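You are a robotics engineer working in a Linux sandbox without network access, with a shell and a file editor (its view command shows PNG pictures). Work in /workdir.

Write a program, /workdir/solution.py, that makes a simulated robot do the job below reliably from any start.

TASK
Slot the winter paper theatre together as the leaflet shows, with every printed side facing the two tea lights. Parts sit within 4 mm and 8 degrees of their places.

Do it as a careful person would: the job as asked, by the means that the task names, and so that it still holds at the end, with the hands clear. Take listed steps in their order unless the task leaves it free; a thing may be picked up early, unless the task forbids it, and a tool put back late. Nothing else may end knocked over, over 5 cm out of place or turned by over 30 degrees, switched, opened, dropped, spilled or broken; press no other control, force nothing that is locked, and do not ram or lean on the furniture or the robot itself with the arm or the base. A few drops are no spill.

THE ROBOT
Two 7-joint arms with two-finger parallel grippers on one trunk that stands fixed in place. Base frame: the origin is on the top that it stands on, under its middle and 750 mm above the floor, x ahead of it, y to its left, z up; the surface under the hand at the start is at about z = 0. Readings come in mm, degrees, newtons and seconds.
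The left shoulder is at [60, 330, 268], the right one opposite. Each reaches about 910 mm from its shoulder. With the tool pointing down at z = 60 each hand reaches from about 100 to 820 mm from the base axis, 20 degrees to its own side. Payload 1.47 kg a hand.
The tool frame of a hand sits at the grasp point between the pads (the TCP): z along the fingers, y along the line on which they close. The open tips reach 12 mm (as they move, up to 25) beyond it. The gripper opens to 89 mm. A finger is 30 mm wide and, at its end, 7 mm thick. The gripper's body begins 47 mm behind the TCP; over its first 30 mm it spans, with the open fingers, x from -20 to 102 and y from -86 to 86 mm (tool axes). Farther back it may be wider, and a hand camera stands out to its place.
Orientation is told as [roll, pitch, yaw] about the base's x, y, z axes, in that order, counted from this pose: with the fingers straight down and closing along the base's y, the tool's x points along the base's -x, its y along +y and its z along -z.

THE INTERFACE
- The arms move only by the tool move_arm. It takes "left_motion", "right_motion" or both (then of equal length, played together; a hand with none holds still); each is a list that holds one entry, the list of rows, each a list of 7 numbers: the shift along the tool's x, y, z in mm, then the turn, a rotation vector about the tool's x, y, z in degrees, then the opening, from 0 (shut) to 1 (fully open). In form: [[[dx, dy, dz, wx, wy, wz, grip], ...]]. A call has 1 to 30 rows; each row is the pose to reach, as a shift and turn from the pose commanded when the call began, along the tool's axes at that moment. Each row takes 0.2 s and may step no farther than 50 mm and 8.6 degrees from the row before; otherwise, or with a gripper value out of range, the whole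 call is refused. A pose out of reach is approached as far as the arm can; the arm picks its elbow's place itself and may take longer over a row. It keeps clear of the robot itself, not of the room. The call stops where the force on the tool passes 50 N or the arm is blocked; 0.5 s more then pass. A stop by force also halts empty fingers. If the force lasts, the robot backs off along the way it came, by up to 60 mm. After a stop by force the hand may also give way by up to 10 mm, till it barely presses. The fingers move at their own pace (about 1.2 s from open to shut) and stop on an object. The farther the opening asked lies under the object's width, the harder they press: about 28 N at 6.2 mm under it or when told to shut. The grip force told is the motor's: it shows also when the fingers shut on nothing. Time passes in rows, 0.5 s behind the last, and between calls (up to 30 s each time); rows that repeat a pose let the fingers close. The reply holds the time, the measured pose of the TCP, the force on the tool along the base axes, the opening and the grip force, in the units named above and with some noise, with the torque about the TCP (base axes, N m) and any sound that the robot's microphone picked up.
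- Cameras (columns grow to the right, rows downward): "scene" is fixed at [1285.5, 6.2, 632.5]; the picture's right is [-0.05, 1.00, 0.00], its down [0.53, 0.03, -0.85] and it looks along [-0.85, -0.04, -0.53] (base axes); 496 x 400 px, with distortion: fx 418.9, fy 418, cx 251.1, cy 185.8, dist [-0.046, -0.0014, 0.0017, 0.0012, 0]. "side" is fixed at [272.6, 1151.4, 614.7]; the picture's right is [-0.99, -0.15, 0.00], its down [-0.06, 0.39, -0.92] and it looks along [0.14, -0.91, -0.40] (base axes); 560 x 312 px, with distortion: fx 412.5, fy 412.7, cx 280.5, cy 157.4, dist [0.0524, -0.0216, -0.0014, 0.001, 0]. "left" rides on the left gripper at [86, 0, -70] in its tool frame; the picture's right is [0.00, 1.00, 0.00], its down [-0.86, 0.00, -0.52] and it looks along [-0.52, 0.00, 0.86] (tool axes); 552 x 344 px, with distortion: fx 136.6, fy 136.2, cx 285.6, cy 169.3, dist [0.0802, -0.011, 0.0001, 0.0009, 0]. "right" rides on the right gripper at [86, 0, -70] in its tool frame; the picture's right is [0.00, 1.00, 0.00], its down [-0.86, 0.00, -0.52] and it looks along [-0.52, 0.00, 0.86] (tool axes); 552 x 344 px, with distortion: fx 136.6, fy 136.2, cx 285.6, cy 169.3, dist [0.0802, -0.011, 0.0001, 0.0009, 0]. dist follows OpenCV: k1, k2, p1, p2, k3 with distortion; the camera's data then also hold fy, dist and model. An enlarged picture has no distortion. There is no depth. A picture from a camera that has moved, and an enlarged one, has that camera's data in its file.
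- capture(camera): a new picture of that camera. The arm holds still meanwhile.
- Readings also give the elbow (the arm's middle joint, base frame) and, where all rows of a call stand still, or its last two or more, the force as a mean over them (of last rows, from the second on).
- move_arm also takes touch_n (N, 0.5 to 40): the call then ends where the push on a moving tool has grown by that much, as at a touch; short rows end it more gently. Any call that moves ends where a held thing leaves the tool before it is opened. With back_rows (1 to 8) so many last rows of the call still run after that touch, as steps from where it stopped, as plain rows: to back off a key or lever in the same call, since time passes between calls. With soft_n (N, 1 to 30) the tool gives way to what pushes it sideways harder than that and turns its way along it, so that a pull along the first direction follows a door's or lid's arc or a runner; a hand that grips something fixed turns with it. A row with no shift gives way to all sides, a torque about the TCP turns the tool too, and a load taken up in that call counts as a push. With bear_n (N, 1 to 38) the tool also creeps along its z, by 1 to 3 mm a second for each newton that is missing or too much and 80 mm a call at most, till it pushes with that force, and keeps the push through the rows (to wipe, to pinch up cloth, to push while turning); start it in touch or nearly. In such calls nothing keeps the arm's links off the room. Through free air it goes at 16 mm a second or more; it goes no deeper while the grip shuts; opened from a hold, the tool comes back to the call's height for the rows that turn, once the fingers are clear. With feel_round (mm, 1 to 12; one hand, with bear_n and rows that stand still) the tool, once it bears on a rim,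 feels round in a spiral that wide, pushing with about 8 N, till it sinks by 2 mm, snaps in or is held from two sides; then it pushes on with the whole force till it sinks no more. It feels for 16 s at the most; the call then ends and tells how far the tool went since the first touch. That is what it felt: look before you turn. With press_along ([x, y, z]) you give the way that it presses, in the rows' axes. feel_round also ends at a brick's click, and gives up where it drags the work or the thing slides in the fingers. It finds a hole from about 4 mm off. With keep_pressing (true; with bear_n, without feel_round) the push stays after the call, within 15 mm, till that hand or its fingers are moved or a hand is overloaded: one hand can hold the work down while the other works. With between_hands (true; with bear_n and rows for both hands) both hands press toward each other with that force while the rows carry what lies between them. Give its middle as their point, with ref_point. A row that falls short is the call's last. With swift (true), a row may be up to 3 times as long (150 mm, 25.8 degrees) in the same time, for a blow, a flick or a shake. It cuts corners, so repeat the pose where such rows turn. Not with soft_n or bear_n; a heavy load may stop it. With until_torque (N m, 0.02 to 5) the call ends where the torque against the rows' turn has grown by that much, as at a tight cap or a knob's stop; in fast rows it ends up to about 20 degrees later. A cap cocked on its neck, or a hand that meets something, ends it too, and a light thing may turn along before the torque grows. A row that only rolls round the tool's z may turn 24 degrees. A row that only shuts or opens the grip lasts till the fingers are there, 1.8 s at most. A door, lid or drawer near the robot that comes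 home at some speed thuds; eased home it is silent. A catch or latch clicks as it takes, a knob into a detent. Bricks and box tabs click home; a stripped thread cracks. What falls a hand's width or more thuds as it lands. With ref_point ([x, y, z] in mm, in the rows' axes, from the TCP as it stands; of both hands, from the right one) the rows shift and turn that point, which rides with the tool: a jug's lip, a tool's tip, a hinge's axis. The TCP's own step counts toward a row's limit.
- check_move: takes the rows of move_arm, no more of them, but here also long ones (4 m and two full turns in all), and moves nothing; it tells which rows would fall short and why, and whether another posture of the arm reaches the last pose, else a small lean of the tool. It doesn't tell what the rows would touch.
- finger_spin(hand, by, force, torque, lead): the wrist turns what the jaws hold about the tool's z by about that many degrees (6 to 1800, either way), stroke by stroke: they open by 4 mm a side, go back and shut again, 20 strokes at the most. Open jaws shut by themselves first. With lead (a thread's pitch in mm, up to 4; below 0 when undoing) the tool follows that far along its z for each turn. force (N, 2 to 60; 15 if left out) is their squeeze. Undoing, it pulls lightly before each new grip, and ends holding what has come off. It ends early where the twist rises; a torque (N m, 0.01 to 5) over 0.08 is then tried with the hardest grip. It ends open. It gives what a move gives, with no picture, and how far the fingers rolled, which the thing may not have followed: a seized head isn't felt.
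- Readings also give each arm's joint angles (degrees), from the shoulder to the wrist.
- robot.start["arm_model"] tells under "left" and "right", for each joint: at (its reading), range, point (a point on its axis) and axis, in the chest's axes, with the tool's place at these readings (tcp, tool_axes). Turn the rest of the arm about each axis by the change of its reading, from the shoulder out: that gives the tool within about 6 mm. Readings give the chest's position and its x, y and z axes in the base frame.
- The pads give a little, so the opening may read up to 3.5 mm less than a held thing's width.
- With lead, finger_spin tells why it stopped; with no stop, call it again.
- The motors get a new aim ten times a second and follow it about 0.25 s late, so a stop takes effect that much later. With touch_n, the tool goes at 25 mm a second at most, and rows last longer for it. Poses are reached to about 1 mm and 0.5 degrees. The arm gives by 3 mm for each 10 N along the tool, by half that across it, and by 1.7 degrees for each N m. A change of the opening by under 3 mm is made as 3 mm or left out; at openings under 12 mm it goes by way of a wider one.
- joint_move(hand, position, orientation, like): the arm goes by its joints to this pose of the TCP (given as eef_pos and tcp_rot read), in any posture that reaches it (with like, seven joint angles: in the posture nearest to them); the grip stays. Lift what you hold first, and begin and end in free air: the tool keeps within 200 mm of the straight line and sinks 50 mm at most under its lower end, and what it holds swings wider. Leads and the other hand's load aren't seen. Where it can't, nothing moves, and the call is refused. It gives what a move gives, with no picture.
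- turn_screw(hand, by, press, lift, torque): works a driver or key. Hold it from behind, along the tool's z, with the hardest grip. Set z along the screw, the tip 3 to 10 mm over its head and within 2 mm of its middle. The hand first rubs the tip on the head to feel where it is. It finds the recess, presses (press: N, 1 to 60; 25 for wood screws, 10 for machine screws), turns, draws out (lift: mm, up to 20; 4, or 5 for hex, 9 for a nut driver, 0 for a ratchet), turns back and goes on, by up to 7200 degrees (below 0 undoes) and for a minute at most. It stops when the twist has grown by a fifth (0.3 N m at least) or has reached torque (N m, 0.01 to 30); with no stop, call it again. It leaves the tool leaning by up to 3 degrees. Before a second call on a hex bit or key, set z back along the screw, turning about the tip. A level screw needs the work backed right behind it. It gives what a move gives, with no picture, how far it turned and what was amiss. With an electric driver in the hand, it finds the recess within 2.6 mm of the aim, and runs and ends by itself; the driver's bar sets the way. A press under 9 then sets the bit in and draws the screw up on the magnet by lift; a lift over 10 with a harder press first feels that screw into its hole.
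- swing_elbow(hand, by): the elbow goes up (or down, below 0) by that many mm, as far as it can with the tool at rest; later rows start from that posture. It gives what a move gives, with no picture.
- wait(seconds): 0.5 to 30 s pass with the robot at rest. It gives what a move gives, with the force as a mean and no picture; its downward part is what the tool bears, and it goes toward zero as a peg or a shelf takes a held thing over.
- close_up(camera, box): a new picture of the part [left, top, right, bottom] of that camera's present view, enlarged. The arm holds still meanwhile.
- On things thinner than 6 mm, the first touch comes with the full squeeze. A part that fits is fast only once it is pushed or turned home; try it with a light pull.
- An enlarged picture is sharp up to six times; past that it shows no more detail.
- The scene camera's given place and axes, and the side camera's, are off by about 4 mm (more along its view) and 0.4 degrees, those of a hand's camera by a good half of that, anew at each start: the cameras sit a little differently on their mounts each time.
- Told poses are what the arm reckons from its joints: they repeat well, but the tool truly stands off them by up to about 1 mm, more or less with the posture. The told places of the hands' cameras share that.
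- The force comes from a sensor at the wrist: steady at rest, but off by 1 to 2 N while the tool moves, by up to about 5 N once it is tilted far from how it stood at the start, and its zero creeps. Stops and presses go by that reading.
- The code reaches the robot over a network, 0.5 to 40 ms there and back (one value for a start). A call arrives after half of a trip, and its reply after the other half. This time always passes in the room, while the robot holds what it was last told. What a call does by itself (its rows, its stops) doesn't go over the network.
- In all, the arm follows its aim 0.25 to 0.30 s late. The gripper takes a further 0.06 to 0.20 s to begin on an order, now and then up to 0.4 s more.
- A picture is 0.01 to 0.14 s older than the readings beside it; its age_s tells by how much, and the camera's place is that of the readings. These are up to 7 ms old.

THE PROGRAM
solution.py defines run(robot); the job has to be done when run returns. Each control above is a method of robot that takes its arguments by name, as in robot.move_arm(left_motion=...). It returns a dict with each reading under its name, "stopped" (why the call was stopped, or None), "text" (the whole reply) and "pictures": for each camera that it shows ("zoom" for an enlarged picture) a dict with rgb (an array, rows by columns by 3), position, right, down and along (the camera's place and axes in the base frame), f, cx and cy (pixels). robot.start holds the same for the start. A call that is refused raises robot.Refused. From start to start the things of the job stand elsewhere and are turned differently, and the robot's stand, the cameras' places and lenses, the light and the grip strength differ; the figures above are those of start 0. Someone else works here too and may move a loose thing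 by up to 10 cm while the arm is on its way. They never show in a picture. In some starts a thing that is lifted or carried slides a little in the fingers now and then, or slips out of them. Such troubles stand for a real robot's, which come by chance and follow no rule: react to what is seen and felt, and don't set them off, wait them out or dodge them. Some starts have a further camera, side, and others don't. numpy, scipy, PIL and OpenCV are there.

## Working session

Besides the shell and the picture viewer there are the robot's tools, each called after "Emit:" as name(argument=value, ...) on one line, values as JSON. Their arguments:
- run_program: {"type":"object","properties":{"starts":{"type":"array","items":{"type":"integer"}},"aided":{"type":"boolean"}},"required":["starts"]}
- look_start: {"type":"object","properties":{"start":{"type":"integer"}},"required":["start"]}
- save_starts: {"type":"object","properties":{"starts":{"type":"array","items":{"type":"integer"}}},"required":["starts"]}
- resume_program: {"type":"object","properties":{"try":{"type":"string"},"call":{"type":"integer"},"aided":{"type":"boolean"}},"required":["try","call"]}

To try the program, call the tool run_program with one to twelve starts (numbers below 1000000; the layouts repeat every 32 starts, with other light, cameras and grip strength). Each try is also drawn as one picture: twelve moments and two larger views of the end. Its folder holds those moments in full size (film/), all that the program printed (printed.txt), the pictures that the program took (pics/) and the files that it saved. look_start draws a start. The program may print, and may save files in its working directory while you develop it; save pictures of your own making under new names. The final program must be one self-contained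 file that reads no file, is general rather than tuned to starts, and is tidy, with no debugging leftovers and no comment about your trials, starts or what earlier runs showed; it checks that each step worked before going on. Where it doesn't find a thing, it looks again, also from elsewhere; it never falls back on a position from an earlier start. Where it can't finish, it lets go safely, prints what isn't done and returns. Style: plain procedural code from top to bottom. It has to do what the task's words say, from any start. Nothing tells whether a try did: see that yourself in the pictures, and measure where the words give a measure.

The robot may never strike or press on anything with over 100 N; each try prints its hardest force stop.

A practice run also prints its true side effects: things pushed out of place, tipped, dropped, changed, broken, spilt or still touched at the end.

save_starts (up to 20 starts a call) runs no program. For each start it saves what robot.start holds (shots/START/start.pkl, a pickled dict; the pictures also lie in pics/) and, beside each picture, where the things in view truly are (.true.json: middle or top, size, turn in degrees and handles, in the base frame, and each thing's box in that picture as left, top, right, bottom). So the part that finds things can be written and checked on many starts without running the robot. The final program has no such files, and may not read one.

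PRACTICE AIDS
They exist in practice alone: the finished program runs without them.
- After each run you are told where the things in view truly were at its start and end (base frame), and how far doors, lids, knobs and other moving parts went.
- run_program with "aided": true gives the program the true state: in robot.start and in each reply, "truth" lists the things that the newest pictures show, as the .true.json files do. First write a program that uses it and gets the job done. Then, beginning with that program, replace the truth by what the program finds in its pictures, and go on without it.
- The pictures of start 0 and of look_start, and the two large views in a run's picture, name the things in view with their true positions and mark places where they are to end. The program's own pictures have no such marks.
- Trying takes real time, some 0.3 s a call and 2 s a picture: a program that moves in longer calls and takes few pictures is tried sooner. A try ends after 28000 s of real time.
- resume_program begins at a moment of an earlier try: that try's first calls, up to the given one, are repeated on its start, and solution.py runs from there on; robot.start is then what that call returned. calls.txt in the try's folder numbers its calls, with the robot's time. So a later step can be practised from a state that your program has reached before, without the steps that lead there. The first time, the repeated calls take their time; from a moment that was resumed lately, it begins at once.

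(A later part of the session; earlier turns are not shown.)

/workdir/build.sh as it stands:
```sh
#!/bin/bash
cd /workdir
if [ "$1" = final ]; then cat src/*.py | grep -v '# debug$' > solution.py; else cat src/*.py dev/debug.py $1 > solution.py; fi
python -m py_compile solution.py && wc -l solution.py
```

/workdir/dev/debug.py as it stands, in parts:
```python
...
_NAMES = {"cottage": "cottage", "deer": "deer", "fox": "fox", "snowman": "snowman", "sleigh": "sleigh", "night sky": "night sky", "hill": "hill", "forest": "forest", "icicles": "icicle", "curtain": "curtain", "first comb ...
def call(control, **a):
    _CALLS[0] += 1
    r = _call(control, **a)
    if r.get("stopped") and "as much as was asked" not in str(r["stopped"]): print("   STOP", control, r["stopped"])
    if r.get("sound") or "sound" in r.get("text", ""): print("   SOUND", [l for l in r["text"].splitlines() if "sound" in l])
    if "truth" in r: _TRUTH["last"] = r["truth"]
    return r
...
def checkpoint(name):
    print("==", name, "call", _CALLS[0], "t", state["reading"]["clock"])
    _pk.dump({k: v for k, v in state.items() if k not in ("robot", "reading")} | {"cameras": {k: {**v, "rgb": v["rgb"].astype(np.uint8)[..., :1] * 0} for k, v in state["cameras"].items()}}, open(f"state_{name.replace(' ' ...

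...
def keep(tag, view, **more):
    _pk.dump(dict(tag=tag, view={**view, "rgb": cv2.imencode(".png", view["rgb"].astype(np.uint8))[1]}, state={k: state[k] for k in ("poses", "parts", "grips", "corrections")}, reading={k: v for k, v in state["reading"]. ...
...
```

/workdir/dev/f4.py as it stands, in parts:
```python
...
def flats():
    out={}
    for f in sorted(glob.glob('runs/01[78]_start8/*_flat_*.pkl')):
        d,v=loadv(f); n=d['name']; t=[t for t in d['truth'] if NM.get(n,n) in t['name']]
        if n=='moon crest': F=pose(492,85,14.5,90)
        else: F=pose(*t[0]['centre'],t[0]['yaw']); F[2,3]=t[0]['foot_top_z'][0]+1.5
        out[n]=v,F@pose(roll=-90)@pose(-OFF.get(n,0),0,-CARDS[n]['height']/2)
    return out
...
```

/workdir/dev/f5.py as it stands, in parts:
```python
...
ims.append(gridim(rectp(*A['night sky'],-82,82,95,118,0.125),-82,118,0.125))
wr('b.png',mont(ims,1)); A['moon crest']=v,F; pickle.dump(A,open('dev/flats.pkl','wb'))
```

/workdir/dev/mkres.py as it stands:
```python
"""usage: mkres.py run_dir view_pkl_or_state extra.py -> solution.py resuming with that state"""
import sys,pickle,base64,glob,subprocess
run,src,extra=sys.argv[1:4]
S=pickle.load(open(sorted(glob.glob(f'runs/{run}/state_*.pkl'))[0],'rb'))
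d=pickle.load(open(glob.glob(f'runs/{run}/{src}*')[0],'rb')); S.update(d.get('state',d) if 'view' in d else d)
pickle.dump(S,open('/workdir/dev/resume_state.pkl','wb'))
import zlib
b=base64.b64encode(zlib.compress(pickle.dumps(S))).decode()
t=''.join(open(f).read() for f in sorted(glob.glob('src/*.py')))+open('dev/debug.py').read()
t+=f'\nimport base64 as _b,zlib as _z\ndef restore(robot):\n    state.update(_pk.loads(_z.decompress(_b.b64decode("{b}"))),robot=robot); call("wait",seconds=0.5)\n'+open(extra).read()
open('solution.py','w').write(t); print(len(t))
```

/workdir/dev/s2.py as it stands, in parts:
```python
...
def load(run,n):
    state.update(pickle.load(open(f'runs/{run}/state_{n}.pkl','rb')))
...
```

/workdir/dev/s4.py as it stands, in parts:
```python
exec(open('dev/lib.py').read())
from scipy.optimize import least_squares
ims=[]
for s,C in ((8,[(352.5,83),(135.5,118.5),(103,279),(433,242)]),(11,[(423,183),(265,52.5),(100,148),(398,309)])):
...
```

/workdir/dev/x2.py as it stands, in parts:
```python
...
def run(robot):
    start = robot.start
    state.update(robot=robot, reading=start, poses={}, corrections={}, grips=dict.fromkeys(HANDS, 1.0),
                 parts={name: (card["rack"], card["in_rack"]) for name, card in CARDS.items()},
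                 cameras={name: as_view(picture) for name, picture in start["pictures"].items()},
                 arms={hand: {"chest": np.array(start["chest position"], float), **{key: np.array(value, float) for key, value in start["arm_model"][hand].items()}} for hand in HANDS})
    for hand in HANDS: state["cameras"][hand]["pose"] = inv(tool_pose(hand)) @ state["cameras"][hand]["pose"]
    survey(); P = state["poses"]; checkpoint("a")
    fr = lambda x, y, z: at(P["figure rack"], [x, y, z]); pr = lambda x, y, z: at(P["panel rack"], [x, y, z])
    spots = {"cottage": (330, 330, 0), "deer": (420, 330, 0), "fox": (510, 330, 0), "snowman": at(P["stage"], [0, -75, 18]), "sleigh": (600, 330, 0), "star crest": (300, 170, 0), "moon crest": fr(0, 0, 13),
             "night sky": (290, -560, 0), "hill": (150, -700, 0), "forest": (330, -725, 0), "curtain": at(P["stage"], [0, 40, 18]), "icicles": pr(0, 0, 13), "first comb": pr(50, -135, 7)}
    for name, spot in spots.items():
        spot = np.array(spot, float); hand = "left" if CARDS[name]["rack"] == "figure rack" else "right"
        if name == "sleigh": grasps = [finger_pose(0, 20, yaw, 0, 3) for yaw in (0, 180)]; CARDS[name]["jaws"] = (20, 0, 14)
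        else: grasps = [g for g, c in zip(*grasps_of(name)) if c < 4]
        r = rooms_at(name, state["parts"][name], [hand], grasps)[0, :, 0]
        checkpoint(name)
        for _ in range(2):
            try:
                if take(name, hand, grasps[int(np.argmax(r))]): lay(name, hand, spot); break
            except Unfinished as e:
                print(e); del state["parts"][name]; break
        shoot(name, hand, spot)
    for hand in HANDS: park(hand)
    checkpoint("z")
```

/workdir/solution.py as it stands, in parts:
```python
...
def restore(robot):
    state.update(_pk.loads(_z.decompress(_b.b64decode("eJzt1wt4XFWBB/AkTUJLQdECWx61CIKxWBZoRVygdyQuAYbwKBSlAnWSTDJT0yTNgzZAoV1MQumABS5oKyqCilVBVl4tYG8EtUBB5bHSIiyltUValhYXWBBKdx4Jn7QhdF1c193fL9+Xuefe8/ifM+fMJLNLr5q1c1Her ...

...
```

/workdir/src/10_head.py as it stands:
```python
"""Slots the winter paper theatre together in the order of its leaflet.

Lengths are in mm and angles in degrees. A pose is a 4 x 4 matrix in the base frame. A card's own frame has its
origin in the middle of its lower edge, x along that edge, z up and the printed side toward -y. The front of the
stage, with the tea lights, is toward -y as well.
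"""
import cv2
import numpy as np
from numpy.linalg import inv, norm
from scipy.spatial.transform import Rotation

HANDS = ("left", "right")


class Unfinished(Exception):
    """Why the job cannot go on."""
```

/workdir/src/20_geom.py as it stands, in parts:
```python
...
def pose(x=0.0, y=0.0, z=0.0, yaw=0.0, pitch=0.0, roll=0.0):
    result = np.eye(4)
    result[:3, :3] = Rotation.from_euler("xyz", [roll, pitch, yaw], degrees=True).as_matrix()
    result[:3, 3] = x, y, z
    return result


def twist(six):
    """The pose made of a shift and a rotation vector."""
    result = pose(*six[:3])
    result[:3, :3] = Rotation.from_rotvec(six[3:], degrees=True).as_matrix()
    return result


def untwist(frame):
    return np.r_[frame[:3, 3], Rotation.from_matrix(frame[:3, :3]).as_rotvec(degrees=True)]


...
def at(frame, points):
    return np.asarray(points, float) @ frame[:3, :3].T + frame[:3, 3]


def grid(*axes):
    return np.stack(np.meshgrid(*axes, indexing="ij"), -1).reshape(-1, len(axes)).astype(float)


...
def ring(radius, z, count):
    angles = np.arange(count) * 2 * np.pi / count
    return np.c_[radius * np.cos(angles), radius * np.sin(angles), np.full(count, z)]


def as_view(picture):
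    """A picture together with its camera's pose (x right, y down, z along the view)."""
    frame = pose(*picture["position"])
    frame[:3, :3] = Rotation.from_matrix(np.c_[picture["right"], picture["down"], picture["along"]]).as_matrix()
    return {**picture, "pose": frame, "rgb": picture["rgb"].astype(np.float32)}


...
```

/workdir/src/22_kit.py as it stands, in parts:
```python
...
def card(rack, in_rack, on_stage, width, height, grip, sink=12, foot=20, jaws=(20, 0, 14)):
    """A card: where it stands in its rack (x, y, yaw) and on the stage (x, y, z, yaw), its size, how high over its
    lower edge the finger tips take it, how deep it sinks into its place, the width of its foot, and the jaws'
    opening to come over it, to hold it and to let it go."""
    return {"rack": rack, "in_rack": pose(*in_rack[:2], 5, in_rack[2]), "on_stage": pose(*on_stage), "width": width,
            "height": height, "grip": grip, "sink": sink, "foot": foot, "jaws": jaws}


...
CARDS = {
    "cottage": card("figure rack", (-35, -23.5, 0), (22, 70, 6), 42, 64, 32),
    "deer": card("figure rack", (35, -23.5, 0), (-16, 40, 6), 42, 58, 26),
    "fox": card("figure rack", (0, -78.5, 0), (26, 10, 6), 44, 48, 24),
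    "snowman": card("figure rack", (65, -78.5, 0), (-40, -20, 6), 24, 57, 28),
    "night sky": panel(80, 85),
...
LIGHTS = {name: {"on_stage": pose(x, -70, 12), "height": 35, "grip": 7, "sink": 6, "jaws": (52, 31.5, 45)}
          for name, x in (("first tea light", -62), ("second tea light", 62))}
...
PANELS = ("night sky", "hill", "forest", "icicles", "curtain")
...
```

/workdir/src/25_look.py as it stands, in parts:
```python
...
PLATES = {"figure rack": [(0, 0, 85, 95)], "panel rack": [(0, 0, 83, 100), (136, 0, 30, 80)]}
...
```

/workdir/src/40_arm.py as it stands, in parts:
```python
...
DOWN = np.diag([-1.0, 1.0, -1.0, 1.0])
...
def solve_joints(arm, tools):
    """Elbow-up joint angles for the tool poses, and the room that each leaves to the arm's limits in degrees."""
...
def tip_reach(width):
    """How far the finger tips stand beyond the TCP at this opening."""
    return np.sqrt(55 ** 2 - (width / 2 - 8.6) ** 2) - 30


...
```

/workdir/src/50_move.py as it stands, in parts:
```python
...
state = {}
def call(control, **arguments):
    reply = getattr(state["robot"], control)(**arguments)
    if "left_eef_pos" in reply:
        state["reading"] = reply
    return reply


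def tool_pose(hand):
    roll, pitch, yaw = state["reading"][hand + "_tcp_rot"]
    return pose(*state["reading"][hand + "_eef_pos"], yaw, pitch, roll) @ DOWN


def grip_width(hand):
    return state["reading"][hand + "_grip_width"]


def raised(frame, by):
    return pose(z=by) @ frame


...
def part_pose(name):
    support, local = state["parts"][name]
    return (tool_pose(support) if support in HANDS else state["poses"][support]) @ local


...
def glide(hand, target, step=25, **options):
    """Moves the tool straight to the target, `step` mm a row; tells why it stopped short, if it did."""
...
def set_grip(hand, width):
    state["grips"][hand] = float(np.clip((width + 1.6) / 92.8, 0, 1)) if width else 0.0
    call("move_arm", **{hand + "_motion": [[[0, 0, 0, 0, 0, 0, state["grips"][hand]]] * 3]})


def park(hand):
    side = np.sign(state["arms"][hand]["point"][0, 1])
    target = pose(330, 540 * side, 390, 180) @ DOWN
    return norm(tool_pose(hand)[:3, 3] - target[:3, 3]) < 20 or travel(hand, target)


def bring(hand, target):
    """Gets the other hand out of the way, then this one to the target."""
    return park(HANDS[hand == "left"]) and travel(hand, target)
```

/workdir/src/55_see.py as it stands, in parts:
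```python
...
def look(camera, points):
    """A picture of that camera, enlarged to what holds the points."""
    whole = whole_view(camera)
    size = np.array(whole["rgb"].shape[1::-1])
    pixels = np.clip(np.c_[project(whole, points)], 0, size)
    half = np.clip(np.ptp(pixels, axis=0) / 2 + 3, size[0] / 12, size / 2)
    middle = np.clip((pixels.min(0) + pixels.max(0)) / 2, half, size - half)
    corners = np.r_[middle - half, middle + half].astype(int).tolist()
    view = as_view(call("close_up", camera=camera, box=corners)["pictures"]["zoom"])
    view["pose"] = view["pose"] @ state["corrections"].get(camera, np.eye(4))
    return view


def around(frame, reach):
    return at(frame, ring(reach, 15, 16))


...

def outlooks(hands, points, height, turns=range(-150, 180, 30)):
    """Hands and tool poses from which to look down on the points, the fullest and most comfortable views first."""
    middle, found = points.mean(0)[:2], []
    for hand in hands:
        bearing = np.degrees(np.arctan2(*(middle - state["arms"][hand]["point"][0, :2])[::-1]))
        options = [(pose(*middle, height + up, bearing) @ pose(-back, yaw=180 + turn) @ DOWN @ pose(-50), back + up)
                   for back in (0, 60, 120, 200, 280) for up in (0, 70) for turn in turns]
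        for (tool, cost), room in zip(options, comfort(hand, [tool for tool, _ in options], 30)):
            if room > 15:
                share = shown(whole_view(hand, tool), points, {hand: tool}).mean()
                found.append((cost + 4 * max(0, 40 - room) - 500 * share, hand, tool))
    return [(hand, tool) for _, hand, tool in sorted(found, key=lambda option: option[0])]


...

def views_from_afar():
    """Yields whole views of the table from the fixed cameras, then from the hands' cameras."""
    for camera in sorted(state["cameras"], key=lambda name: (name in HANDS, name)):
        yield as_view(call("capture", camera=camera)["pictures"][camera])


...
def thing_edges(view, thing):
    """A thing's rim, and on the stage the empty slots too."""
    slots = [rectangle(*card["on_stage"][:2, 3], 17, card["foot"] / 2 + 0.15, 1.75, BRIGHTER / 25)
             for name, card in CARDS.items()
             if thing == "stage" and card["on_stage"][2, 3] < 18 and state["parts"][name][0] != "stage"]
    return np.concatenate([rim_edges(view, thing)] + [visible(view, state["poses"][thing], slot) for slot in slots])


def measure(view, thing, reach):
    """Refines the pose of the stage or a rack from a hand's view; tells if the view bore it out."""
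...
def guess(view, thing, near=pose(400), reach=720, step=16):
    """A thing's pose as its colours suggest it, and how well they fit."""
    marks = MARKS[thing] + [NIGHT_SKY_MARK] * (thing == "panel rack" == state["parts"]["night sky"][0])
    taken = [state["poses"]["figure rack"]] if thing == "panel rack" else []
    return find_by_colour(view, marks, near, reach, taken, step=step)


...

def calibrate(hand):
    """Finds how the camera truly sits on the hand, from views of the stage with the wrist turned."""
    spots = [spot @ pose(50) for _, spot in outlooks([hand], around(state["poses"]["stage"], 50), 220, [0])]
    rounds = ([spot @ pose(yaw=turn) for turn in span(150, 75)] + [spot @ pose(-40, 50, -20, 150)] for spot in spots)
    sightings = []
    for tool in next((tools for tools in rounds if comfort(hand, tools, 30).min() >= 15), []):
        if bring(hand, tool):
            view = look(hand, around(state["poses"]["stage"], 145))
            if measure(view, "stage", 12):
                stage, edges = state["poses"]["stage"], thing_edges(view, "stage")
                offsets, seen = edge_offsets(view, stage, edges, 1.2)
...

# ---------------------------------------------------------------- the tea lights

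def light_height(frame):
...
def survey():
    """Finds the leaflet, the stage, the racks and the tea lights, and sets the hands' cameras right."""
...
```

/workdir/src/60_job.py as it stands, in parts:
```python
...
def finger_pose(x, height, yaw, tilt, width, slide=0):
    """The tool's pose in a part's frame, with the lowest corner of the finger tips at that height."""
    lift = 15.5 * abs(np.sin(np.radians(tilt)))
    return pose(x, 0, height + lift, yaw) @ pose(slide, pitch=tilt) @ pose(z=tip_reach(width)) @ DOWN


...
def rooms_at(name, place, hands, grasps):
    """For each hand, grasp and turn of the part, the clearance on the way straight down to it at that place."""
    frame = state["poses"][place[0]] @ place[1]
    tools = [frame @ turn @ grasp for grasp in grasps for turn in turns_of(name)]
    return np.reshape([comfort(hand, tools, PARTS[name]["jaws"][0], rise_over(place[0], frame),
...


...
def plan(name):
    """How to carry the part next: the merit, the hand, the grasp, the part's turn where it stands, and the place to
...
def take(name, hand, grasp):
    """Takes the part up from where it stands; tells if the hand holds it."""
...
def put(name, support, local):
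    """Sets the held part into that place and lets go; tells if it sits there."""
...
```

```bash
cd /workdir && sed -i 's/\bcorners(/polygon(/g' src/23_shapes.py && cat > dev/x4.py <<'E'

def pinch_tool(F, x, z, angle, width, flip, depth=1.5):
    up = -1 if F[2, 1] < 0 else 1
    return F @ pose(x, 0, z, pitch=-angle) @ pose(roll=-90 * up) @ pose(yaw=90 + 180 * flip) @ pose(z=tip_reach(width) - depth) @ DOWN
def truth_of(name):
    look("scene", around(pose(*tool_pose(state["h"])[:3, 3]), 200))
    return [(t["centre"], t["yaw"], t["tilt"]) for t in _TRUTH["last"] if _NAMES[name] in t["name"]]
def try_pinch(name, hand, F, x, z, angle, width, extra=10, back=0.0, flip=None, lift=110):
    state["h"] = hand
    tools = [pinch_tool(F, x, z, angle, width, f) for f in (0, 1)]
    sc = solve_joints(state["arms"][hand], tools)[1]; tool = tools[int(np.argmax(sc)) if flip is None else flip]
    set_grip(hand, width + extra); bring(hand, raised(tool, 100)); glide(hand, raised(tool, 8))
    glide(hand, raised(tool, -4), 0.5, touch_n=2); print(name, "touch", untwist(inv(tool) @ tool_pose(hand)).round(1), state["reading"][hand + "_wrist_force"], grip_width(hand))
    if back: glide(hand, raised(tool_pose(hand), back))
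    set_grip(hand, max(width - 8, 0)); print("  closed", grip_width(hand), state["reading"][hand + "_finger_force"], state["reading"][hand + "_wrist_force"], truth_of(name))
    keep("pinch", look(hand, at(tool_pose(hand), grid([-30, 30], [-40, 40], [0, 30]))))
    glide(hand, raised(tool_pose(hand), 10), 3); glide(hand, raised(tool_pose(hand), lift), 15); call("wait", seconds=3); print("  lifted", grip_width(hand), truth_of(name), tool_pose(hand)[:3, 3], "call", _CALLS[0])
    return tool
def drop_back(hand, tool, width):
    glide(hand, raised(tool, 10), 15); glide(hand, raised(tool, 1), 1, touch_n=2); set_grip(hand, width + 10); glide(hand, raised(tool, 100))
def run(robot):
    restore(robot)
    for name, hand, *p in [("cottage", "left", 0, 24, 0, 34), ("deer", "left", 0, -4.5, 0, 20), ("sleigh", "left", 0, -4.5, 0, 20), ("star crest", "left", 64, 7, 90, 14), ("hill", "right", 68.5, 75, 0, 13), ("night sky", "right", 75 - 15 + 11, 112 - 15 + 11, -45, 42)]:
        drop_back(hand, try_pinch(name, hand, np.array(FL[name]), *p), p[-1])
E
python - <<'E'
import pickle
A=pickle.load(open('dev/flats.pkl','rb')); open('dev/x4.py','a').write('FL = '+repr({n:F.round(4).tolist() for n,(v,F) in A.items()})+'\n')
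E
python dev/mkres.py 018_start8 state_z dev/x4.py
```

```text
72996
```

Emit:
resume_program(try="018_start8", call=389, aided=true)

```text
start 8: the program ran to its end; ended at 806 s after 101 calls; force stops 0; side effects: none; picture: runs/019_start8/film.png
truly, at the start (base frame, mm): theatre stage middle [534.0, -190.0, 9.0], turned -43.0 degrees; curtain panel middle [565.0, -560.0, 61.0], turned 95.0 degrees; icicle panel middle [648.0, -553.0, 61.0], turned 95.0 degrees; forest panel middle [528.0, -564.0, 61.0], turned 95.0 degrees; hill panel middle [608.0, -556.0, 61.0], turned 95.0 degrees; night sky panel middle [488.0, -567.0, 61.0], turned 95.0 degrees; card cottage middle [514.0, 50.0, 37.0], turned 90.0 degrees; card deer middle [514.0, 118.0, 34.0], turned 90.0 degrees; card fox middle [569.0, 88.0, 29.0], turned 90.0 degrees; card snowman middle [569.0, 150.0, 34.0], turned 90.0 degrees; card sleigh middle [569.0, 21.0, 23.0], turned 90.0 degrees; notched comb middle [557.0, -443.0, 20.0], turned -175.0 degrees; battery tea light middle [605.0, 46.0, 23.0], turned 1.0 degrees; notched comb middle [554.0, -407.0, 20.0], turned -175.0 degrees; battery tea light middle [613.0, 114.0, 23.0], turned 177.0 degrees; star crest middle [459.0, 85.0, 28.0], turned 90.0 degrees
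truly, at the end (base frame, mm): theatre stage middle [534.0, -190.0, 9.0], turned -43.0 degrees; curtain panel middle [562.0, -165.0, 20.0], turned -150.0 degrees; icicle panel middle [566.0, -564.0, 15.0], turned 150.0 degrees; forest panel middle [329.0, -723.0, 2.0], turned 30.0 degrees; hill panel middle [149.0, -706.0, 2.0], turned 150.0 degrees; night sky panel middle [290.0, -565.0, 2.0], turned 0.0 degrees; card cottage middle [332.0, 342.0, 2.0], turned 180.0 degrees; card deer middle [424.0, 336.0, 2.0], turned -173.0 degrees; card fox middle [508.0, 331.0, 2.0], turned -179.0 degrees; card snowman middle [477.0, -243.0, 20.0], turned -90.0 degrees; card sleigh middle [601.0, 331.0, 2.0], turned -174.0 degrees; notched comb middle [557.0, -443.0, 20.0], turned -175.0 degrees; battery tea light middle [606.0, 46.0, 23.0], turned 1.0 degrees; notched comb middle [697.0, -500.0, 13.0], turned 5.0 degrees; battery tea light middle [626.0, 167.0, 23.0], turned 178.0 degrees; star crest middle [301.0, 170.0, 2.0], turned 150.0 degrees
cottage touch [-0.2  0.6  0.6  0.  -0.  -0. ] [0.4, 0.4, 0.3] 44.2
  closed 33.9 24.3 [-0.5, 0.3, 3.5] [([333.0, 342.0, 2.0], -180.0, 90)]
  lifted 33.9 [([332.0, 342.0, 120.0], -180.0, 90)] [332.1 350.1 143.1] call 13
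deer touch [-0.1 -0.5 -0.1  0.4 -0.1  0.2] [0.2, 0.2, 0.6] 30.1
  closed 19.8 24.8 [0.1, 0.1, 0.3] [([424.0, 335.0, 2.0], -174.0, 90)]
  lifted 19.8 [([424.0, 335.0, 121.0], -174.0, 90)] [418.5 367.4 145.2] call 29
sleigh touch [-0.2 -0.1  0.2  0.   0.  -0. ] [0.3, 0.5, 0.8] 30.1
  closed 19.8 25.0 [0.3, 0.2, 0.6] [([601.0, 331.0, 2.0], -175.0, 90)]
  lifted 19.8 [([601.0, 331.0, 121.0], -175.0, 90)] [600.  352.8 145.3] call 45
star crest touch [ 0.7  0.2 -0.1  0.   0.2 -0.3] [0.6, 0.2, 1.5] 24.0
  closed 14.1 24.5 [0.5, 0.3, 0.5] [([301.0, 170.0, 2.0], 150.0, 90)]
  lifted 14.1 [([301.0, 170.0, 121.0], 150.0, 90)] [253.5 215.  145.3] call 61
hill touch [ 0.3  0.6 -0.2 -0.   0.1  0.3] [-0.9, 0.3, -0.6] 23.7
  closed 13.1 24.6 [-0.9, 0.2, -0.4] [([148.0, -706.0, 2.0], 150.0, 90)]
  lifted 12.8 [([149.0, -706.0, 121.0], 150.0, 90)] [  80.1 -688.4  145.3] call 80
night sky touch [ 0.4  1.6 -9.1 -0.4 -0.   0.4] [-1.4, 0.9, 1.7] 51.2
  closed 34.9 1.9 [0.8, -1.7, 3.4] [([290.0, -565.0, 2.0], 0.0, 90)]
  lifted 34.6 [([290.0, -565.0, 2.0], 0.0, 90)] [ 361.  -513.6  152.5] call 97
```

```bash
cd /workdir && python - <<'E'
t=open('dev/x4.py').read(); a=t.index('def run(robot)'); b=t.index('FL = ')
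t=t[:a]+'''def run(robot):
    restore(robot); F = np.array(FL["night sky"])
    for p, extra in [((-76 + 7, 113 - 7, 45, 48), 12), ((-78.1, 119.7, 30, 10.7), 18), ((-78.1 + 1.5, 119.7 - 2.6, 30, 10.7), 26), ((-75.6, 120.1, 20, 9.9), 30)]:
        drop_back("right", try_pinch("night sky", "right", F, *p, extra=extra), p[-1] + 8)
        t = [t for t in _TRUTH["last"] if "night" in t["name"]]; print(truth_of("night sky"))
'''+t[b:]
t=t.replace('max(width - 8, 0)','max(width - 22, 0)')
open('dev/x5.py','w').write(t)
E
python dev/mkres.py 018_start8 state_z dev/x5.py
```

```text
73028
```

Emit:
resume_program(try="018_start8", call=389, aided=true)

```text
start 8: the program ran to its end; ended at 742 s after 69 calls; force stops 0; side effects: none; picture: runs/020_start8/film.png
truly, at the start (base frame, mm): theatre stage middle [534.0, -190.0, 9.0], turned -43.0 degrees; curtain panel middle [565.0, -560.0, 61.0], turned 95.0 degrees; icicle panel middle [648.0, -553.0, 61.0], turned 95.0 degrees; forest panel middle [528.0, -564.0, 61.0], turned 95.0 degrees; hill panel middle [608.0, -556.0, 61.0], turned 95.0 degrees; night sky panel middle [488.0, -567.0, 61.0], turned 95.0 degrees; card cottage middle [514.0, 50.0, 37.0], turned 90.0 degrees; card deer middle [514.0, 118.0, 34.0], turned 90.0 degrees; card fox middle [569.0, 88.0, 29.0], turned 90.0 degrees; card snowman middle [569.0, 150.0, 34.0], turned 90.0 degrees; card sleigh middle [569.0, 21.0, 23.0], turned 90.0 degrees; notched comb middle [557.0, -443.0, 20.0], turned -175.0 degrees; battery tea light middle [605.0, 46.0, 23.0], turned 1.0 degrees; notched comb middle [554.0, -407.0, 20.0], turned -175.0 degrees; battery tea light middle [613.0, 114.0, 23.0], turned 177.0 degrees; star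 crest middle [459.0, 85.0, 28.0], turned 90.0 degrees
truly, at the end (base frame, mm): theatre stage middle [534.0, -190.0, 9.0], turned -43.0 degrees; curtain panel middle [562.0, -165.0, 20.0], turned -150.0 degrees; icicle panel middle [566.0, -564.0, 15.0], turned 150.0 degrees; forest panel middle [329.0, -723.0, 2.0], turned 30.0 degrees; hill panel middle [149.0, -706.0, 2.0], turned 150.0 degrees; night sky panel middle [298.0, -573.0, 2.0], turned 1.0 degrees; card cottage middle [332.0, 342.0, 2.0], turned -180.0 degrees; card deer middle [424.0, 335.0, 2.0], turned -173.0 degrees; card fox middle [508.0, 331.0, 2.0], turned -179.0 degrees; card snowman middle [477.0, -243.0, 20.0], turned -90.0 degrees; card sleigh middle [601.0, 331.0, 2.0], turned -174.0 degrees; notched comb middle [557.0, -443.0, 20.0], turned -175.0 degrees; battery tea light middle [606.0, 46.0, 23.0], turned 1.0 degrees; notched comb middle [699.0, -505.0, 19.0], turned 0.0 degrees; battery tea light middle [626.0, 167.0, 23.0], turned 178.0 degrees; star crest middle [301.0, 170.0, 2.0], turned 150.0 degrees
night sky touch [ 0.1  0.4  1.5  0.  -0.1  0.1] [-0.8, -0.1, 0.1] 58.9
   STOP move_arm stopped in row 1 (right hand): the held thing left the tool; the commanded pose is now the measured one
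  closed 25.9 0.3 [-0.8, 0.9, 1.0] [([298.0, -572.0, 2.0], 1.0, 90)]
  lifted 25.9 [([298.0, -572.0, 2.0], 1.0, 90)] [ 221.  -515.3  144.6] call 13
[([298.0, -573.0, 2.0], 1.0, 90)]
night sky touch [ 0.9 -0.  -0.1  0.3 -0.1  0.1] [-0.5, 0.1, 0.8] 28.8
  closed 0.0 20.2 [-0.5, 0.2, -0.5] [([298.0, -573.0, 2.0], 1.0, 90)]
  lifted 0.0 [([298.0, -573.0, 2.0], 1.0, 90)] [ 212.5 -501.8  145. ] call 30
[([298.0, -573.0, 2.0], 1.0, 90)]
night sky touch [ 0.5 -0.7  0.5 -0.   0.1  0.1] [-0.9, 0.1, -0.5] 36.8
  closed 0.0 20.4 [-0.7, 0.2, -0.3] [([298.0, -573.0, 2.0], 1.0, 90)]
  lifted 0.0 [([298.0, -573.0, 2.0], 1.0, 90)] [ 213.7 -504.3  144. ] call 47
[([298.0, -573.0, 2.0], 1.0, 90)]
night sky touch [-0.1 -0.4  0.8 -0.  -0.  -0. ] [-1.1, 0.3, -0.2] 40.0
  closed 0.0 20.2 [-1.3, 0.0, 0.6] [([298.0, -573.0, 2.0], 1.0, 90)]
  lifted 0.0 [([298.0, -573.0, 2.0], 1.0, 90)] [ 214.6 -500.9  143.5] call 64
[([298.0, -573.0, 2.0], 1.0, 90)]
```

```bash
cd /workdir && python - <<'E'
t=open('dev/x5.py').read(); a=t.index('def run(robot)'); b=t.index('FL = ')
t=t[:a]+'''def run(robot):
    restore(robot); F = np.array(FL["night sky"])
    for p, extra in [((-78.1, 119.7, 30, 10.7), 18), ((-78.1 + 1.5, 119.7 - 2.6, 30, 10.7), 26), ((-75.6, 120.1, 20, 9.9), 30), ((-76 - 1, 113 + 1, 45, 13), 22)]:
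        drop_back("right", try_pinch("night sky", "right", F, *p, extra=extra), p[-1] + 8)
        c, yaw, _ = truth_of("night sky")[0]; F = pose(*c[:2], 1.5, yaw) @ pose(roll=-90) @ pose(z=-56); print(c, yaw)
'''+t[b:]
open('dev/x5.py','w').write(t)
E
python dev/mkres.py 018_start8 state_z dev/x5.py
```

```text
73053
```

Emit:
resume_program(try="018_start8", call=389, aided=true)

```text
start 8: the program ran to its end; ended at 738 s after 69 calls; force stops 0; side effects: none; picture: runs/021_start8/film.png
truly, at the start (base frame, mm): theatre stage middle [534.0, -190.0, 9.0], turned -43.0 degrees; curtain panel middle [565.0, -560.0, 61.0], turned 95.0 degrees; icicle panel middle [648.0, -553.0, 61.0], turned 95.0 degrees; forest panel middle [528.0, -564.0, 61.0], turned 95.0 degrees; hill panel middle [608.0, -556.0, 61.0], turned 95.0 degrees; night sky panel middle [488.0, -567.0, 61.0], turned 95.0 degrees; card cottage middle [514.0, 50.0, 37.0], turned 90.0 degrees; card deer middle [514.0, 118.0, 34.0], turned 90.0 degrees; card fox middle [569.0, 88.0, 29.0], turned 90.0 degrees; card snowman middle [569.0, 150.0, 34.0], turned 90.0 degrees; card sleigh middle [569.0, 21.0, 23.0], turned 90.0 degrees; notched comb middle [557.0, -443.0, 20.0], turned -175.0 degrees; battery tea light middle [605.0, 46.0, 23.0], turned 1.0 degrees; notched comb middle [554.0, -407.0, 20.0], turned -175.0 degrees; battery tea light middle [613.0, 114.0, 23.0], turned 177.0 degrees; star crest middle [459.0, 85.0, 28.0], turned 90.0 degrees
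truly, at the end (base frame, mm): theatre stage middle [534.0, -190.0, 9.0], turned -43.0 degrees; curtain panel middle [562.0, -165.0, 20.0], turned -150.0 degrees; icicle panel middle [572.0, -564.0, 15.0], turned 151.0 degrees; forest panel middle [329.0, -723.0, 2.0], turned 30.0 degrees; hill panel middle [149.0, -706.0, 2.0], turned 150.0 degrees; night sky panel middle [318.0, -567.0, 2.0], turned 12.0 degrees; card cottage middle [332.0, 342.0, 2.0], turned -180.0 degrees; card deer middle [424.0, 335.0, 2.0], turned -173.0 degrees; card fox middle [508.0, 331.0, 2.0], turned -179.0 degrees; card snowman middle [477.0, -243.0, 20.0], turned -90.0 degrees; card sleigh middle [601.0, 331.0, 2.0], turned -174.0 degrees; notched comb middle [562.0, -443.0, 20.0], turned -174.0 degrees; battery tea light middle [606.0, 46.0, 23.0], turned 1.0 degrees; notched comb middle [704.0, -502.0, 18.0], turned 6.0 degrees; battery tea light middle [626.0, 167.0, 23.0], turned 178.0 degrees; star crest middle [301.0, 170.0, 2.0], turned 150.0 degrees
night sky touch [ 0.2  0.  -0.3 -0.2  0.1  0. ] [-0.6, 0.2, -0.4] 28.8
  closed 9.6 25.2 [-0.6, 0.2, -0.2] [([295.0, -559.0, 2.0], 6.0, 90)]
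  lifted 9.6 [([295.0, -556.0, 120.0], 7.0, 90)] [ 211.7 -501.4  145. ] call 13
[296.0, -557.0, 2.0] 8.0
night sky touch [ 0.1 -0.2  0.5 -0.  -0.   0.1] [-0.5, 0.2, 0.0] 36.5
  closed 9.0 24.5 [-0.3, -0.3, 1.4] [([304.0, -548.0, 2.0], 18.0, 90)]
  lifted 9.0 [([304.0, -547.0, 120.0], 18.0, 90)] [ 211.5 -506.7  144. ] call 30
[305.0, -547.0, 2.0] 18.0
night sky touch [ 0.2 -0.5  0.8 -0.  -0.   0.1] [-0.8, 0.2, 0.3] 39.7
  closed 9.3 24.3 [-1.1, 1.0, 2.5] [([306.0, -550.0, 2.0], 17.0, 90)]
  lifted 9.3 [([306.0, -550.0, 120.0], 17.0, 90)] [ 213.7 -509.1  143.9] call 47
[306.0, -550.0, 2.0] 17.0
night sky touch [ 1.1  0.4  0.4 -0.  -0.  -0.2] [-1.1, 0.0, 0.2] 35.2
  closed 11.2 25.0 [-3.4, -0.2, 1.5] [([312.0, -553.0, 2.0], 17.0, 90)]
   STOP move_arm stopped in row 2 (right hand): the held thing left the tool; the commanded pose is now the measured one
  lifted 0.0 [([318.0, -567.0, 2.0], 12.0, 90)] [ 216.4 -517.5   55.9] call 64
[318.0, -567.0, 2.0] 12.0
```

```bash
cd /workdir
python - <<'E'
import re
p='src/55_see.py'; t=open(p).read()
t=t.replace('''def outlooks(hands, points, height, turns=range(-150, 180, 30)):
    """Hands and tool poses from which to look down on the points, the fullest and most comfortable views first."""
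    middle, found = points.mean(0)[:2], []
''','''def outlooks(hands, points, height, turns=range(-150, 180, 30), aside=(0, 0)):
    """Hands and tool poses from which to look down on the points, the fullest and most comfortable views first."""
    middle, found = points.mean(0)[:2] + aside, []
''')
t=t.replace('''def views_from_afar():''','''def views_from_all_sides(spot, reach, turn=0):
    """Views of what lies within `reach` of the spot: from three sides by the hands, and by the scene camera."""
    points, views = around(pose(*spot[:2]), reach), []
    for aside in at(pose(yaw=turn), ring(170, 0, 3))[:, :2]:
        views += islice((look(hand, np.r_[points, points + [0, 0, 90]])
                         for hand, tool in outlooks(HANDS, points, 330, aside=aside)[:9:3] if bring(hand, tool)), 1)
    for hand in HANDS:
        park(hand)
    return views + [look("scene", np.r_[points, points + [0, 0, 90]])]


def views_from_afar():''')
t=t.replace('''# ---------------------------------------------------------------- the tea lights
''','''def calibrate_scene():
    """Finds where the scene camera truly is, from how it shows the stage and the racks."""
    for hand in HANDS:
        park(hand)
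    known = {thing: state["poses"][thing] for thing in ("stage", *PLATES)}
    views = {thing: look("scene", around(frame, 180)) for thing, frame in known.items()}
    correction = np.eye(4)
    for reach in (24, 12, 3):
        seen, true = [], []
        for thing, view in views.items():
            if measure({**view, "pose": view["pose"] @ correction}, thing, reach):
                seen += [*at(inv(view["pose"] @ correction) @ state["poses"][thing], ring(90, 15, 4))]
                true += [*at(inv(view["pose"]) @ known[thing], ring(90, 15, 4))]
            state["poses"][thing] = known[thing]

        def misses(six):
            expected = at(inv(twist(six)), true)
            across = np.cross(expected, seen) / norm(seen, axis=1, keepdims=True)
            return np.r_[across.ravel(), six / [10, 10, 30, 1, 1, 1]]

        if seen:
            correction = twist(least_squares(misses, np.zeros(6)).x)
            print("scene", untwist(correction).round(2), len(seen), np.abs(misses(untwist(correction))[:-6]).max().round(2))  # debug
    state["corrections"]["scene"] = correction


# ---------------------------------------------------------------- the tea lights
''')
t=t.replace('''        calibrate(hand)
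    for name in LIGHTS:''','''        calibrate(hand)
    calibrate_scene()
    for name in LIGHTS:''')
open(p,'w').write(t)
p='src/10_head.py'; t=open(p).read()
t=t.replace('import cv2\n','from itertools import islice\n\nimport cv2\n').replace('from scipy.spatial','from scipy.optimize import least_squares\nfrom scipy.spatial')
open(p,'w').write(t)
E
cat > dev/x6.py <<'E'

def still_there(hand, thing, reach):
    measure(look(hand, around(state["poses"][thing] @ pose(40 * (thing == "panel rack")), 150)), thing, reach); return True
def tell(*a): pass
leans = own = draw = tell
_keep = keep
def keep(tag, *a, **k):
    if tag.startswith("drop"): _keep(tag, *a, **k)
def run(robot):
    start = robot.start
    state.update(robot=robot, reading=start, poses={}, corrections={}, grips=dict.fromkeys(HANDS, 1.0),
                 parts={name: (card["rack"], card["in_rack"]) for name, card in CARDS.items()},
                 cameras={name: as_view(picture) for name, picture in start["pictures"].items()},
                 arms={hand: {"chest": np.array(start["chest position"], float), **{key: np.array(value, float) for key, value in start["arm_model"][hand].items()}} for hand in HANDS})
    for hand in HANDS: state["cameras"][hand]["pose"] = inv(tool_pose(hand)) @ state["cameras"][hand]["pose"]
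    survey(); P = state["poses"]; checkpoint("a"); P["gone"] = pose(0, 0, -500)
    rng = np.random.default_rng(int(abs(start["left_eef_pos"][0] * 10)))
    for name in CARDS:
        try:
            if name == "sleigh": CARDS[name]["jaws"] = (20, 0, 14); g = [finger_pose(0, 20, yaw, 0, 3) for yaw in (0, 180)]; r = rooms_at(name, state["parts"][name], HANDS, g)[..., 0]; h, k = np.unravel_index(r.argmax(), r.shape); hand, grasp, turn, place = HANDS[h], g[k], np.eye(4), None
            else: merit, hand, grasp, turn, place = plan(name)
            state["parts"][name] = state["parts"][name][0], state["parts"][name][1] @ turn
            origin = part_pose(name)
            if not take(name, hand, grasp): state["parts"][name] = ("gone", np.eye(4)); continue
            if name in list(CARDS)[:9] and rng.random() < 0.25 and place[0] == "stage" and put(name, *place): continue
            if rng.random() < 0.45:
                glide(hand, pose(*origin[:3, 1] * rng.choice([-1, 1]) * rng.uniform(3, 8), 0) @ raised(origin @ grasp, rng.uniform(30, 90)), touch_n=5)
            else:
                goal = P["stage"] @ CARDS[name]["on_stage"] @ grasp; t = rng.uniform(0.25, 1.0); now = tool_pose(hand)
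                mid = pose(*((goal - now)[:2, 3] * t), max(0, 190 + CARDS[name]["grip"] * (name in PANELS) - now[2, 3]) * (name not in list(CARDS)[:4])) @ now @ pose(yaw=rng.uniform(-30, 30))
                bring(hand, mid)
            set_grip(hand, 40)
        except Unfinished as e: print(e)
        spot = part_pose(name)[:3, 3]; state["parts"][name] = ("gone", np.eye(4)); glide(hand, raised(tool_pose(hand), 100)); set_grip(hand, 20)
        views = views_from_all_sides(spot, 170, rng.uniform(0, 120))
        _pk.dump(dict(name=name, spot=spot, views=[{**v, "rgb": cv2.imencode(".png", v["rgb"].astype(np.uint8))[1]} for v in views], state={k: state[k] for k in ("poses", "parts", "grips", "corrections")}, truth=_TRUTH.get("last")), open(f"drop{_CALLS[0]:04d}_{name.replace(' ', '_')}.pkl", "wb"))
        print("DROP", name, len(views), _CALLS[0])
    checkpoint("z"); print("\n" * 5 + "." * 0)
_print = print; _LOG = open("log.txt", "w")
def print(*a, **k):
    _print(*a, **k, file=_LOG, flush=True)
    if a and str(a[0]).startswith(("scene", "DROP")): _print(*a)
E
./build.sh dev/x6.py
```

```text
1298 solution.py
```

Emit:
run_program(starts=[3,11,14,0], aided=true)

```text
start 3: the program ran to its end; ended at 799 s after 477 calls; force stops 0; side effects: none; picture: runs/022_start3/film.png
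truly, at the start (base frame, mm): theatre stage middle [495.0, 4.0, 9.0], turned -96.0 degrees; curtain panel middle [540.0, -392.0, 61.0], turned 80.0 degrees; icicle panel middle [621.0, -406.0, 61.0], turned 80.0 degrees; forest panel middle [502.0, -385.0, 61.0], turned 80.0 degrees; hill panel middle [581.0, -399.0, 61.0], turned 80.0 degrees; night sky panel middle [463.0, -378.0, 61.0], turned 80.0 degrees; card cottage middle [515.0, 245.0, 37.0], turned 98.0 degrees; card deer middle [505.0, 313.0, 34.0], turned 98.0 degrees; card fox middle [563.0, 291.0, 29.0], turned 98.0 degrees; card snowman middle [554.0, 352.0, 34.0], turned 98.0 degrees; card sleigh middle [573.0, 225.0, 23.0], turned 98.0 degrees; notched comb middle [562.0, -277.0, 20.0], turned 170.0 degrees; battery tea light middle [475.0, 406.0, 23.0], turned -108.0 degrees; notched comb middle [568.0, -240.0, 20.0], turned 170.0 degrees; battery tea light middle [626.0, 269.0, 23.0], turned 155.0 degrees; star crest middle [455.0, 272.0, 28.0], turned 98.0 degrees
truly, at the end (base frame, mm): theatre stage middle [497.0, 14.0, 9.0], turned -93.0 degrees; curtain panel middle [439.0, -315.0, 14.0], turned 92.0 degrees; icicle panel middle [528.0, -153.0, 24.0], turned 66.0 degrees; forest panel middle [539.0, -152.0, 19.0], turned 85.0 degrees; hill panel middle [611.0, -151.0, 9.0], turned 39.0 degrees; night sky panel middle [582.0, 10.0, 62.0], turned -93.0 degrees; card cottage middle [566.0, -12.0, 38.0], turned -93.0 degrees; card deer middle [538.0, 29.0, 35.0], turned -93.0 degrees; card fox middle [543.0, 148.0, 7.0], turned -161.0 degrees; card snowman middle [479.0, 55.0, 35.0], turned -93.0 degrees; card sleigh middle [599.0, 229.0, 12.0], turned 89.0 degrees; notched comb middle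 [510.0, -138.0, 21.0], turned 158.0 degrees; battery tea light middle [475.0, 406.0, 23.0], turned -108.0 degrees; notched comb middle [567.0, -255.0, 15.0], turned 173.0 degrees; battery tea light middle [627.0, 269.0, 23.0], turned 155.0 degrees; star crest middle [458.0, 166.0, 38.0], turned 104.0 degrees
scene [-1.74  2.57 -2.3  -0.03 -0.11  0.04] 12 0.87
scene [-1.33  2.32 -2.29 -0.05 -0.13  0.07] 12 0.75
scene [-1.12  2.17 -2.35 -0.05 -0.15  0.07] 12 0.74
DROP fox 4 149
DROP hill 4 230
DROP forest 4 266
DROP icicles 4 301
DROP curtain 4 329
DROP first comb 4 356
DROP second comb 4 391
DROP moon crest 4 420
DROP star crest 4 449
DROP sleigh 4 477

start 11: the program ran to its end; ended at 846 s after 516 calls; force stops 0; side effects: none; picture: runs/022_start11/film.png
truly, at the start (base frame, mm): theatre stage middle [489.0, -63.0, 9.0], turned -7.0 degrees; curtain panel middle [551.0, -448.0, 61.0], turned 82.0 degrees; icicle panel middle [633.0, -460.0, 61.0], turned 82.0 degrees; forest panel middle [514.0, -442.0, 61.0], turned 82.0 degrees; hill panel middle [593.0, -454.0, 61.0], turned 82.0 degrees; night sky panel middle [474.0, -437.0, 61.0], turned 82.0 degrees; card cottage middle [514.0, 150.0, 37.0], turned 90.0 degrees; card deer middle [514.0, 218.0, 34.0], turned 90.0 degrees; card fox middle [569.0, 188.0, 29.0], turned 90.0 degrees; card snowman middle [569.0, 250.0, 34.0], turned 90.0 degrees; card sleigh middle [569.0, 121.0, 23.0], turned 90.0 degrees; notched comb middle [570.0, -332.0, 20.0], turned 172.0 degrees; battery tea light middle [617.0, 297.0, 23.0], turned -140.0 degrees; notched comb middle [576.0, -296.0, 20.0], turned 172.0 degrees; battery tea light middle [617.0, 202.0, 23.0], turned 10.0 degrees; star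 crest middle [459.0, 185.0, 28.0], turned 90.0 degrees
truly, at the end (base frame, mm): theatre stage middle [490.0, -64.0, 9.0], turned -7.0 degrees; curtain panel middle [531.0, -409.0, 69.0], turned 85.0 degrees; icicle panel middle [609.0, -116.0, 19.0], turned 119.0 degrees; forest panel middle [616.0, -174.0, 13.0], turned 115.0 degrees; hill panel middle [482.0, -7.0, 25.0], turned -99.0 degrees; night sky panel middle [421.0, -286.0, 13.0], turned 81.0 degrees; card cottage middle [521.0, 148.0, 45.0], turned 90.0 degrees; card deer middle [477.0, -22.0, 35.0], turned -7.0 degrees; card fox middle [547.0, -40.0, 20.0], turned 107.0 degrees; card snowman middle [575.0, 251.0, 42.0], turned 90.0 degrees; card sleigh middle [565.0, 122.0, 31.0], turned 90.0 degrees; notched comb middle [555.0, -199.0, 22.0], turned 152.0 degrees; battery tea light middle [618.0, 297.0, 23.0], turned -140.0 degrees; notched comb middle [464.0, -117.0, 20.0], turned 154.0 degrees; battery tea light middle [618.0, 202.0, 23.0], turned 10.0 degrees; star crest middle [467.0, 186.0, 38.0], turned 89.0 degrees
scene [-13.5    7.66   2.39   0.07   0.24   0.3 ] 8 0.97
scene [-5.93  4.09 -1.2  -0.16 -0.25  0.36] 4 0.26
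scene [-7.74  6.07  3.19 -0.05 -0.06  0.47] 12 0.75
DROP cottage 4 107
DROP fox 4 163
DROP snowman 4 191
DROP night sky 4 225
DROP hill 4 259
DROP forest 4 294
DROP icicles 4 329
DROP curtain 4 357
DROP first comb 4 394
DROP second comb 4 429
DROP moon crest 4 459
DROP star crest 4 487
DROP sleigh 4 516

start 14: the program ran to its end; ended at 820 s after 495 calls; force stops 0; side effects: none; picture: runs/022_start14/film.png
truly, at the start (base frame, mm): theatre stage middle [499.0, -235.0, 9.0], turned -168.0 degrees; curtain panel middle [542.0, -596.0, 61.0], turned 86.0 degrees; icicle panel middle [625.0, -601.0, 61.0], turned 86.0 degrees; forest panel middle [505.0, -593.0, 61.0], turned 86.0 degrees; hill panel middle [585.0, -598.0, 61.0], turned 86.0 degrees; night sky panel middle [465.0, -590.0, 61.0], turned 86.0 degrees; card cottage middle [514.0, 50.0, 37.0], turned 90.0 degrees; card deer middle [514.0, 118.0, 34.0], turned 90.0 degrees; card fox middle [569.0, 88.0, 29.0], turned 90.0 degrees; card snowman middle [569.0, 150.0, 34.0], turned 90.0 degrees; card sleigh middle [569.0, 21.0, 23.0], turned 90.0 degrees; notched comb middle [553.0, -479.0, 20.0], turned 176.0 degrees; battery tea light middle [639.0, 30.0, 23.0], turned 90.0 degrees; notched comb middle [555.0, -442.0, 20.0], turned 176.0 degrees; battery tea light middle [479.0, 218.0, 23.0], turned -116.0 degrees; star crest middle [459.0, 85.0, 28.0], turned 90.0 degrees
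truly, at the end (base frame, mm): theatre stage middle [497.0, -235.0, 9.0], turned -168.0 degrees; curtain panel middle [496.0, -630.0, 61.0], turned 87.0 degrees; icicle panel middle [584.0, -634.0, 61.0], turned 87.0 degrees; forest panel middle [546.0, -590.0, 63.0], turned 86.0 degrees; hill panel middle [508.0, -287.0, 62.0], turned -168.0 degrees; night sky panel middle [351.0, -621.0, 13.0], turned 87.0 degrees; card cottage middle [485.0, 45.0, 15.0], turned 97.0 degrees; card deer middle [551.0, -186.0, 20.0], turned 72.0 degrees; card fox middle [455.0, -194.0, 22.0], turned 61.0 degrees; card snowman middle [530.0, 67.0, 15.0], turned 76.0 degrees; card sleigh middle [516.0, -155.0, 23.0], turned 124.0 degrees; notched comb middle [507.0, -512.0, 20.0], turned 177.0 degrees; battery tea light middle [640.0, 30.0, 23.0], turned 90.0 degrees; notched comb middle [512.0, -468.0, 28.0], turned 176.0 degrees; battery tea light middle [480.0, 218.0, 23.0], turned -116.0 degrees; star crest middle [459.0, -164.0, 20.0], turned 89.0 degrees
scene [ 2.27 -4.08 10.48  0.06 -0.08 -0.3 ] 12 0.99
scene [ 0.34 -3.77 10.59  0.07  0.02 -0.37] 12 1.04
scene [-1.23 -3.93 10.48  0.06  0.1  -0.41] 12 1.08
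DROP cottage 4 123
DROP deer 4 159
DROP fox 4 195
DROP snowman 4 229
DROP night sky 4 256
DROP forest 4 333
DROP second comb 4 396
DROP moon crest 4 425
DROP star crest 4 462
DROP sleigh 4 495

start 0: the program ran to its end; ended at 809 s after 511 calls; force stops 0; side effects: none; picture: runs/022_start0/film.png
truly, at the start (base frame, mm): theatre stage middle [468.0, -37.0, 9.0], turned 24.0 degrees; curtain panel middle [703.0, -288.0, 61.0], turned 138.0 degrees; icicle panel middle [759.0, -227.0, 61.0], turned 138.0 degrees; forest panel middle [678.0, -316.0, 61.0], turned 138.0 degrees; hill panel middle [732.0, -257.0, 61.0], turned 138.0 degrees; night sky panel middle [651.0, -345.0, 61.0], turned 138.0 degrees; card cottage middle [257.0, 116.0, 37.0], turned 135.0 degrees; card deer middle [209.0, 164.0, 34.0], turned 135.0 degrees; card fox middle [269.0, 182.0, 29.0], turned 135.0 degrees; card snowman middle [226.0, 226.0, 34.0], turned 135.0 degrees; card sleigh middle [317.0, 134.0, 23.0], turned 135.0 degrees; notched comb middle [618.0, -207.0, 20.0], turned -132.0 degrees; battery tea light middle [360.0, 190.0, 23.0], turned 135.0 degrees; notched comb middle [591.0, -183.0, 20.0], turned -132.0 degrees; battery tea light middle [257.0, 313.0, 23.0], turned -90.0 degrees; star crest middle [194.0, 102.0, 28.0], turned 135.0 degrees
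truly, at the end (base frame, mm): theatre stage middle [467.0, -37.0, 9.0], turned 24.0 degrees; curtain panel middle [473.0, -124.0, 20.0], turned 129.0 degrees; icicle panel middle [721.0, -112.0, 12.0], turned 130.0 degrees; forest panel middle [456.0, -12.0, 62.0], turned 24.0 degrees; hill panel middle [444.0, 15.0, 62.0], turned 24.0 degrees; night sky panel middle [611.0, -390.0, 13.0], turned 137.0 degrees; card cottage middle [366.0, 49.0, 2.0], turned 106.0 degrees; card deer middle [363.0, 84.0, 10.0], turned -135.0 degrees; card fox middle [268.0, 179.0, 37.0], turned 135.0 degrees; card snowman middle [350.0, 62.0, 9.0], turned -140.0 degrees; card sleigh middle [459.0, -83.0, 21.0], turned 144.0 degrees; notched comb middle [550.0, -57.0, 34.0], turned -115.0 degrees; battery tea light middle [361.0, 192.0, 23.0], turned 135.0 degrees; notched comb middle [601.0, -191.0, 15.0], turned -133.0 degrees; battery tea light middle [258.0, 315.0, 23.0], turned -90.0 degrees; star crest middle [193.0, 100.0, 36.0], turned 135.0 degrees
scene [-2.75 -6.35 -5.92 -0.15 -0.12 -0.04] 12 1.79
scene [ 0.67 -5.55 -6.74 -0.08 -0.29  0.12] 12 1.58
scene [ 3.59 -4.66 -7.4  -0.02 -0.45  0.24] 12 1.6
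DROP cottage 4 105
DROP deer 4 139
DROP fox 4 168
DROP snowman 4 198
DROP night sky 4 225
DROP icicles 4 307
DROP curtain 4 344
DROP first comb 4 379
DROP second comb 4 415
DROP moon crest 4 445
DROP star crest 4 480
DROP sleigh 4 511
```

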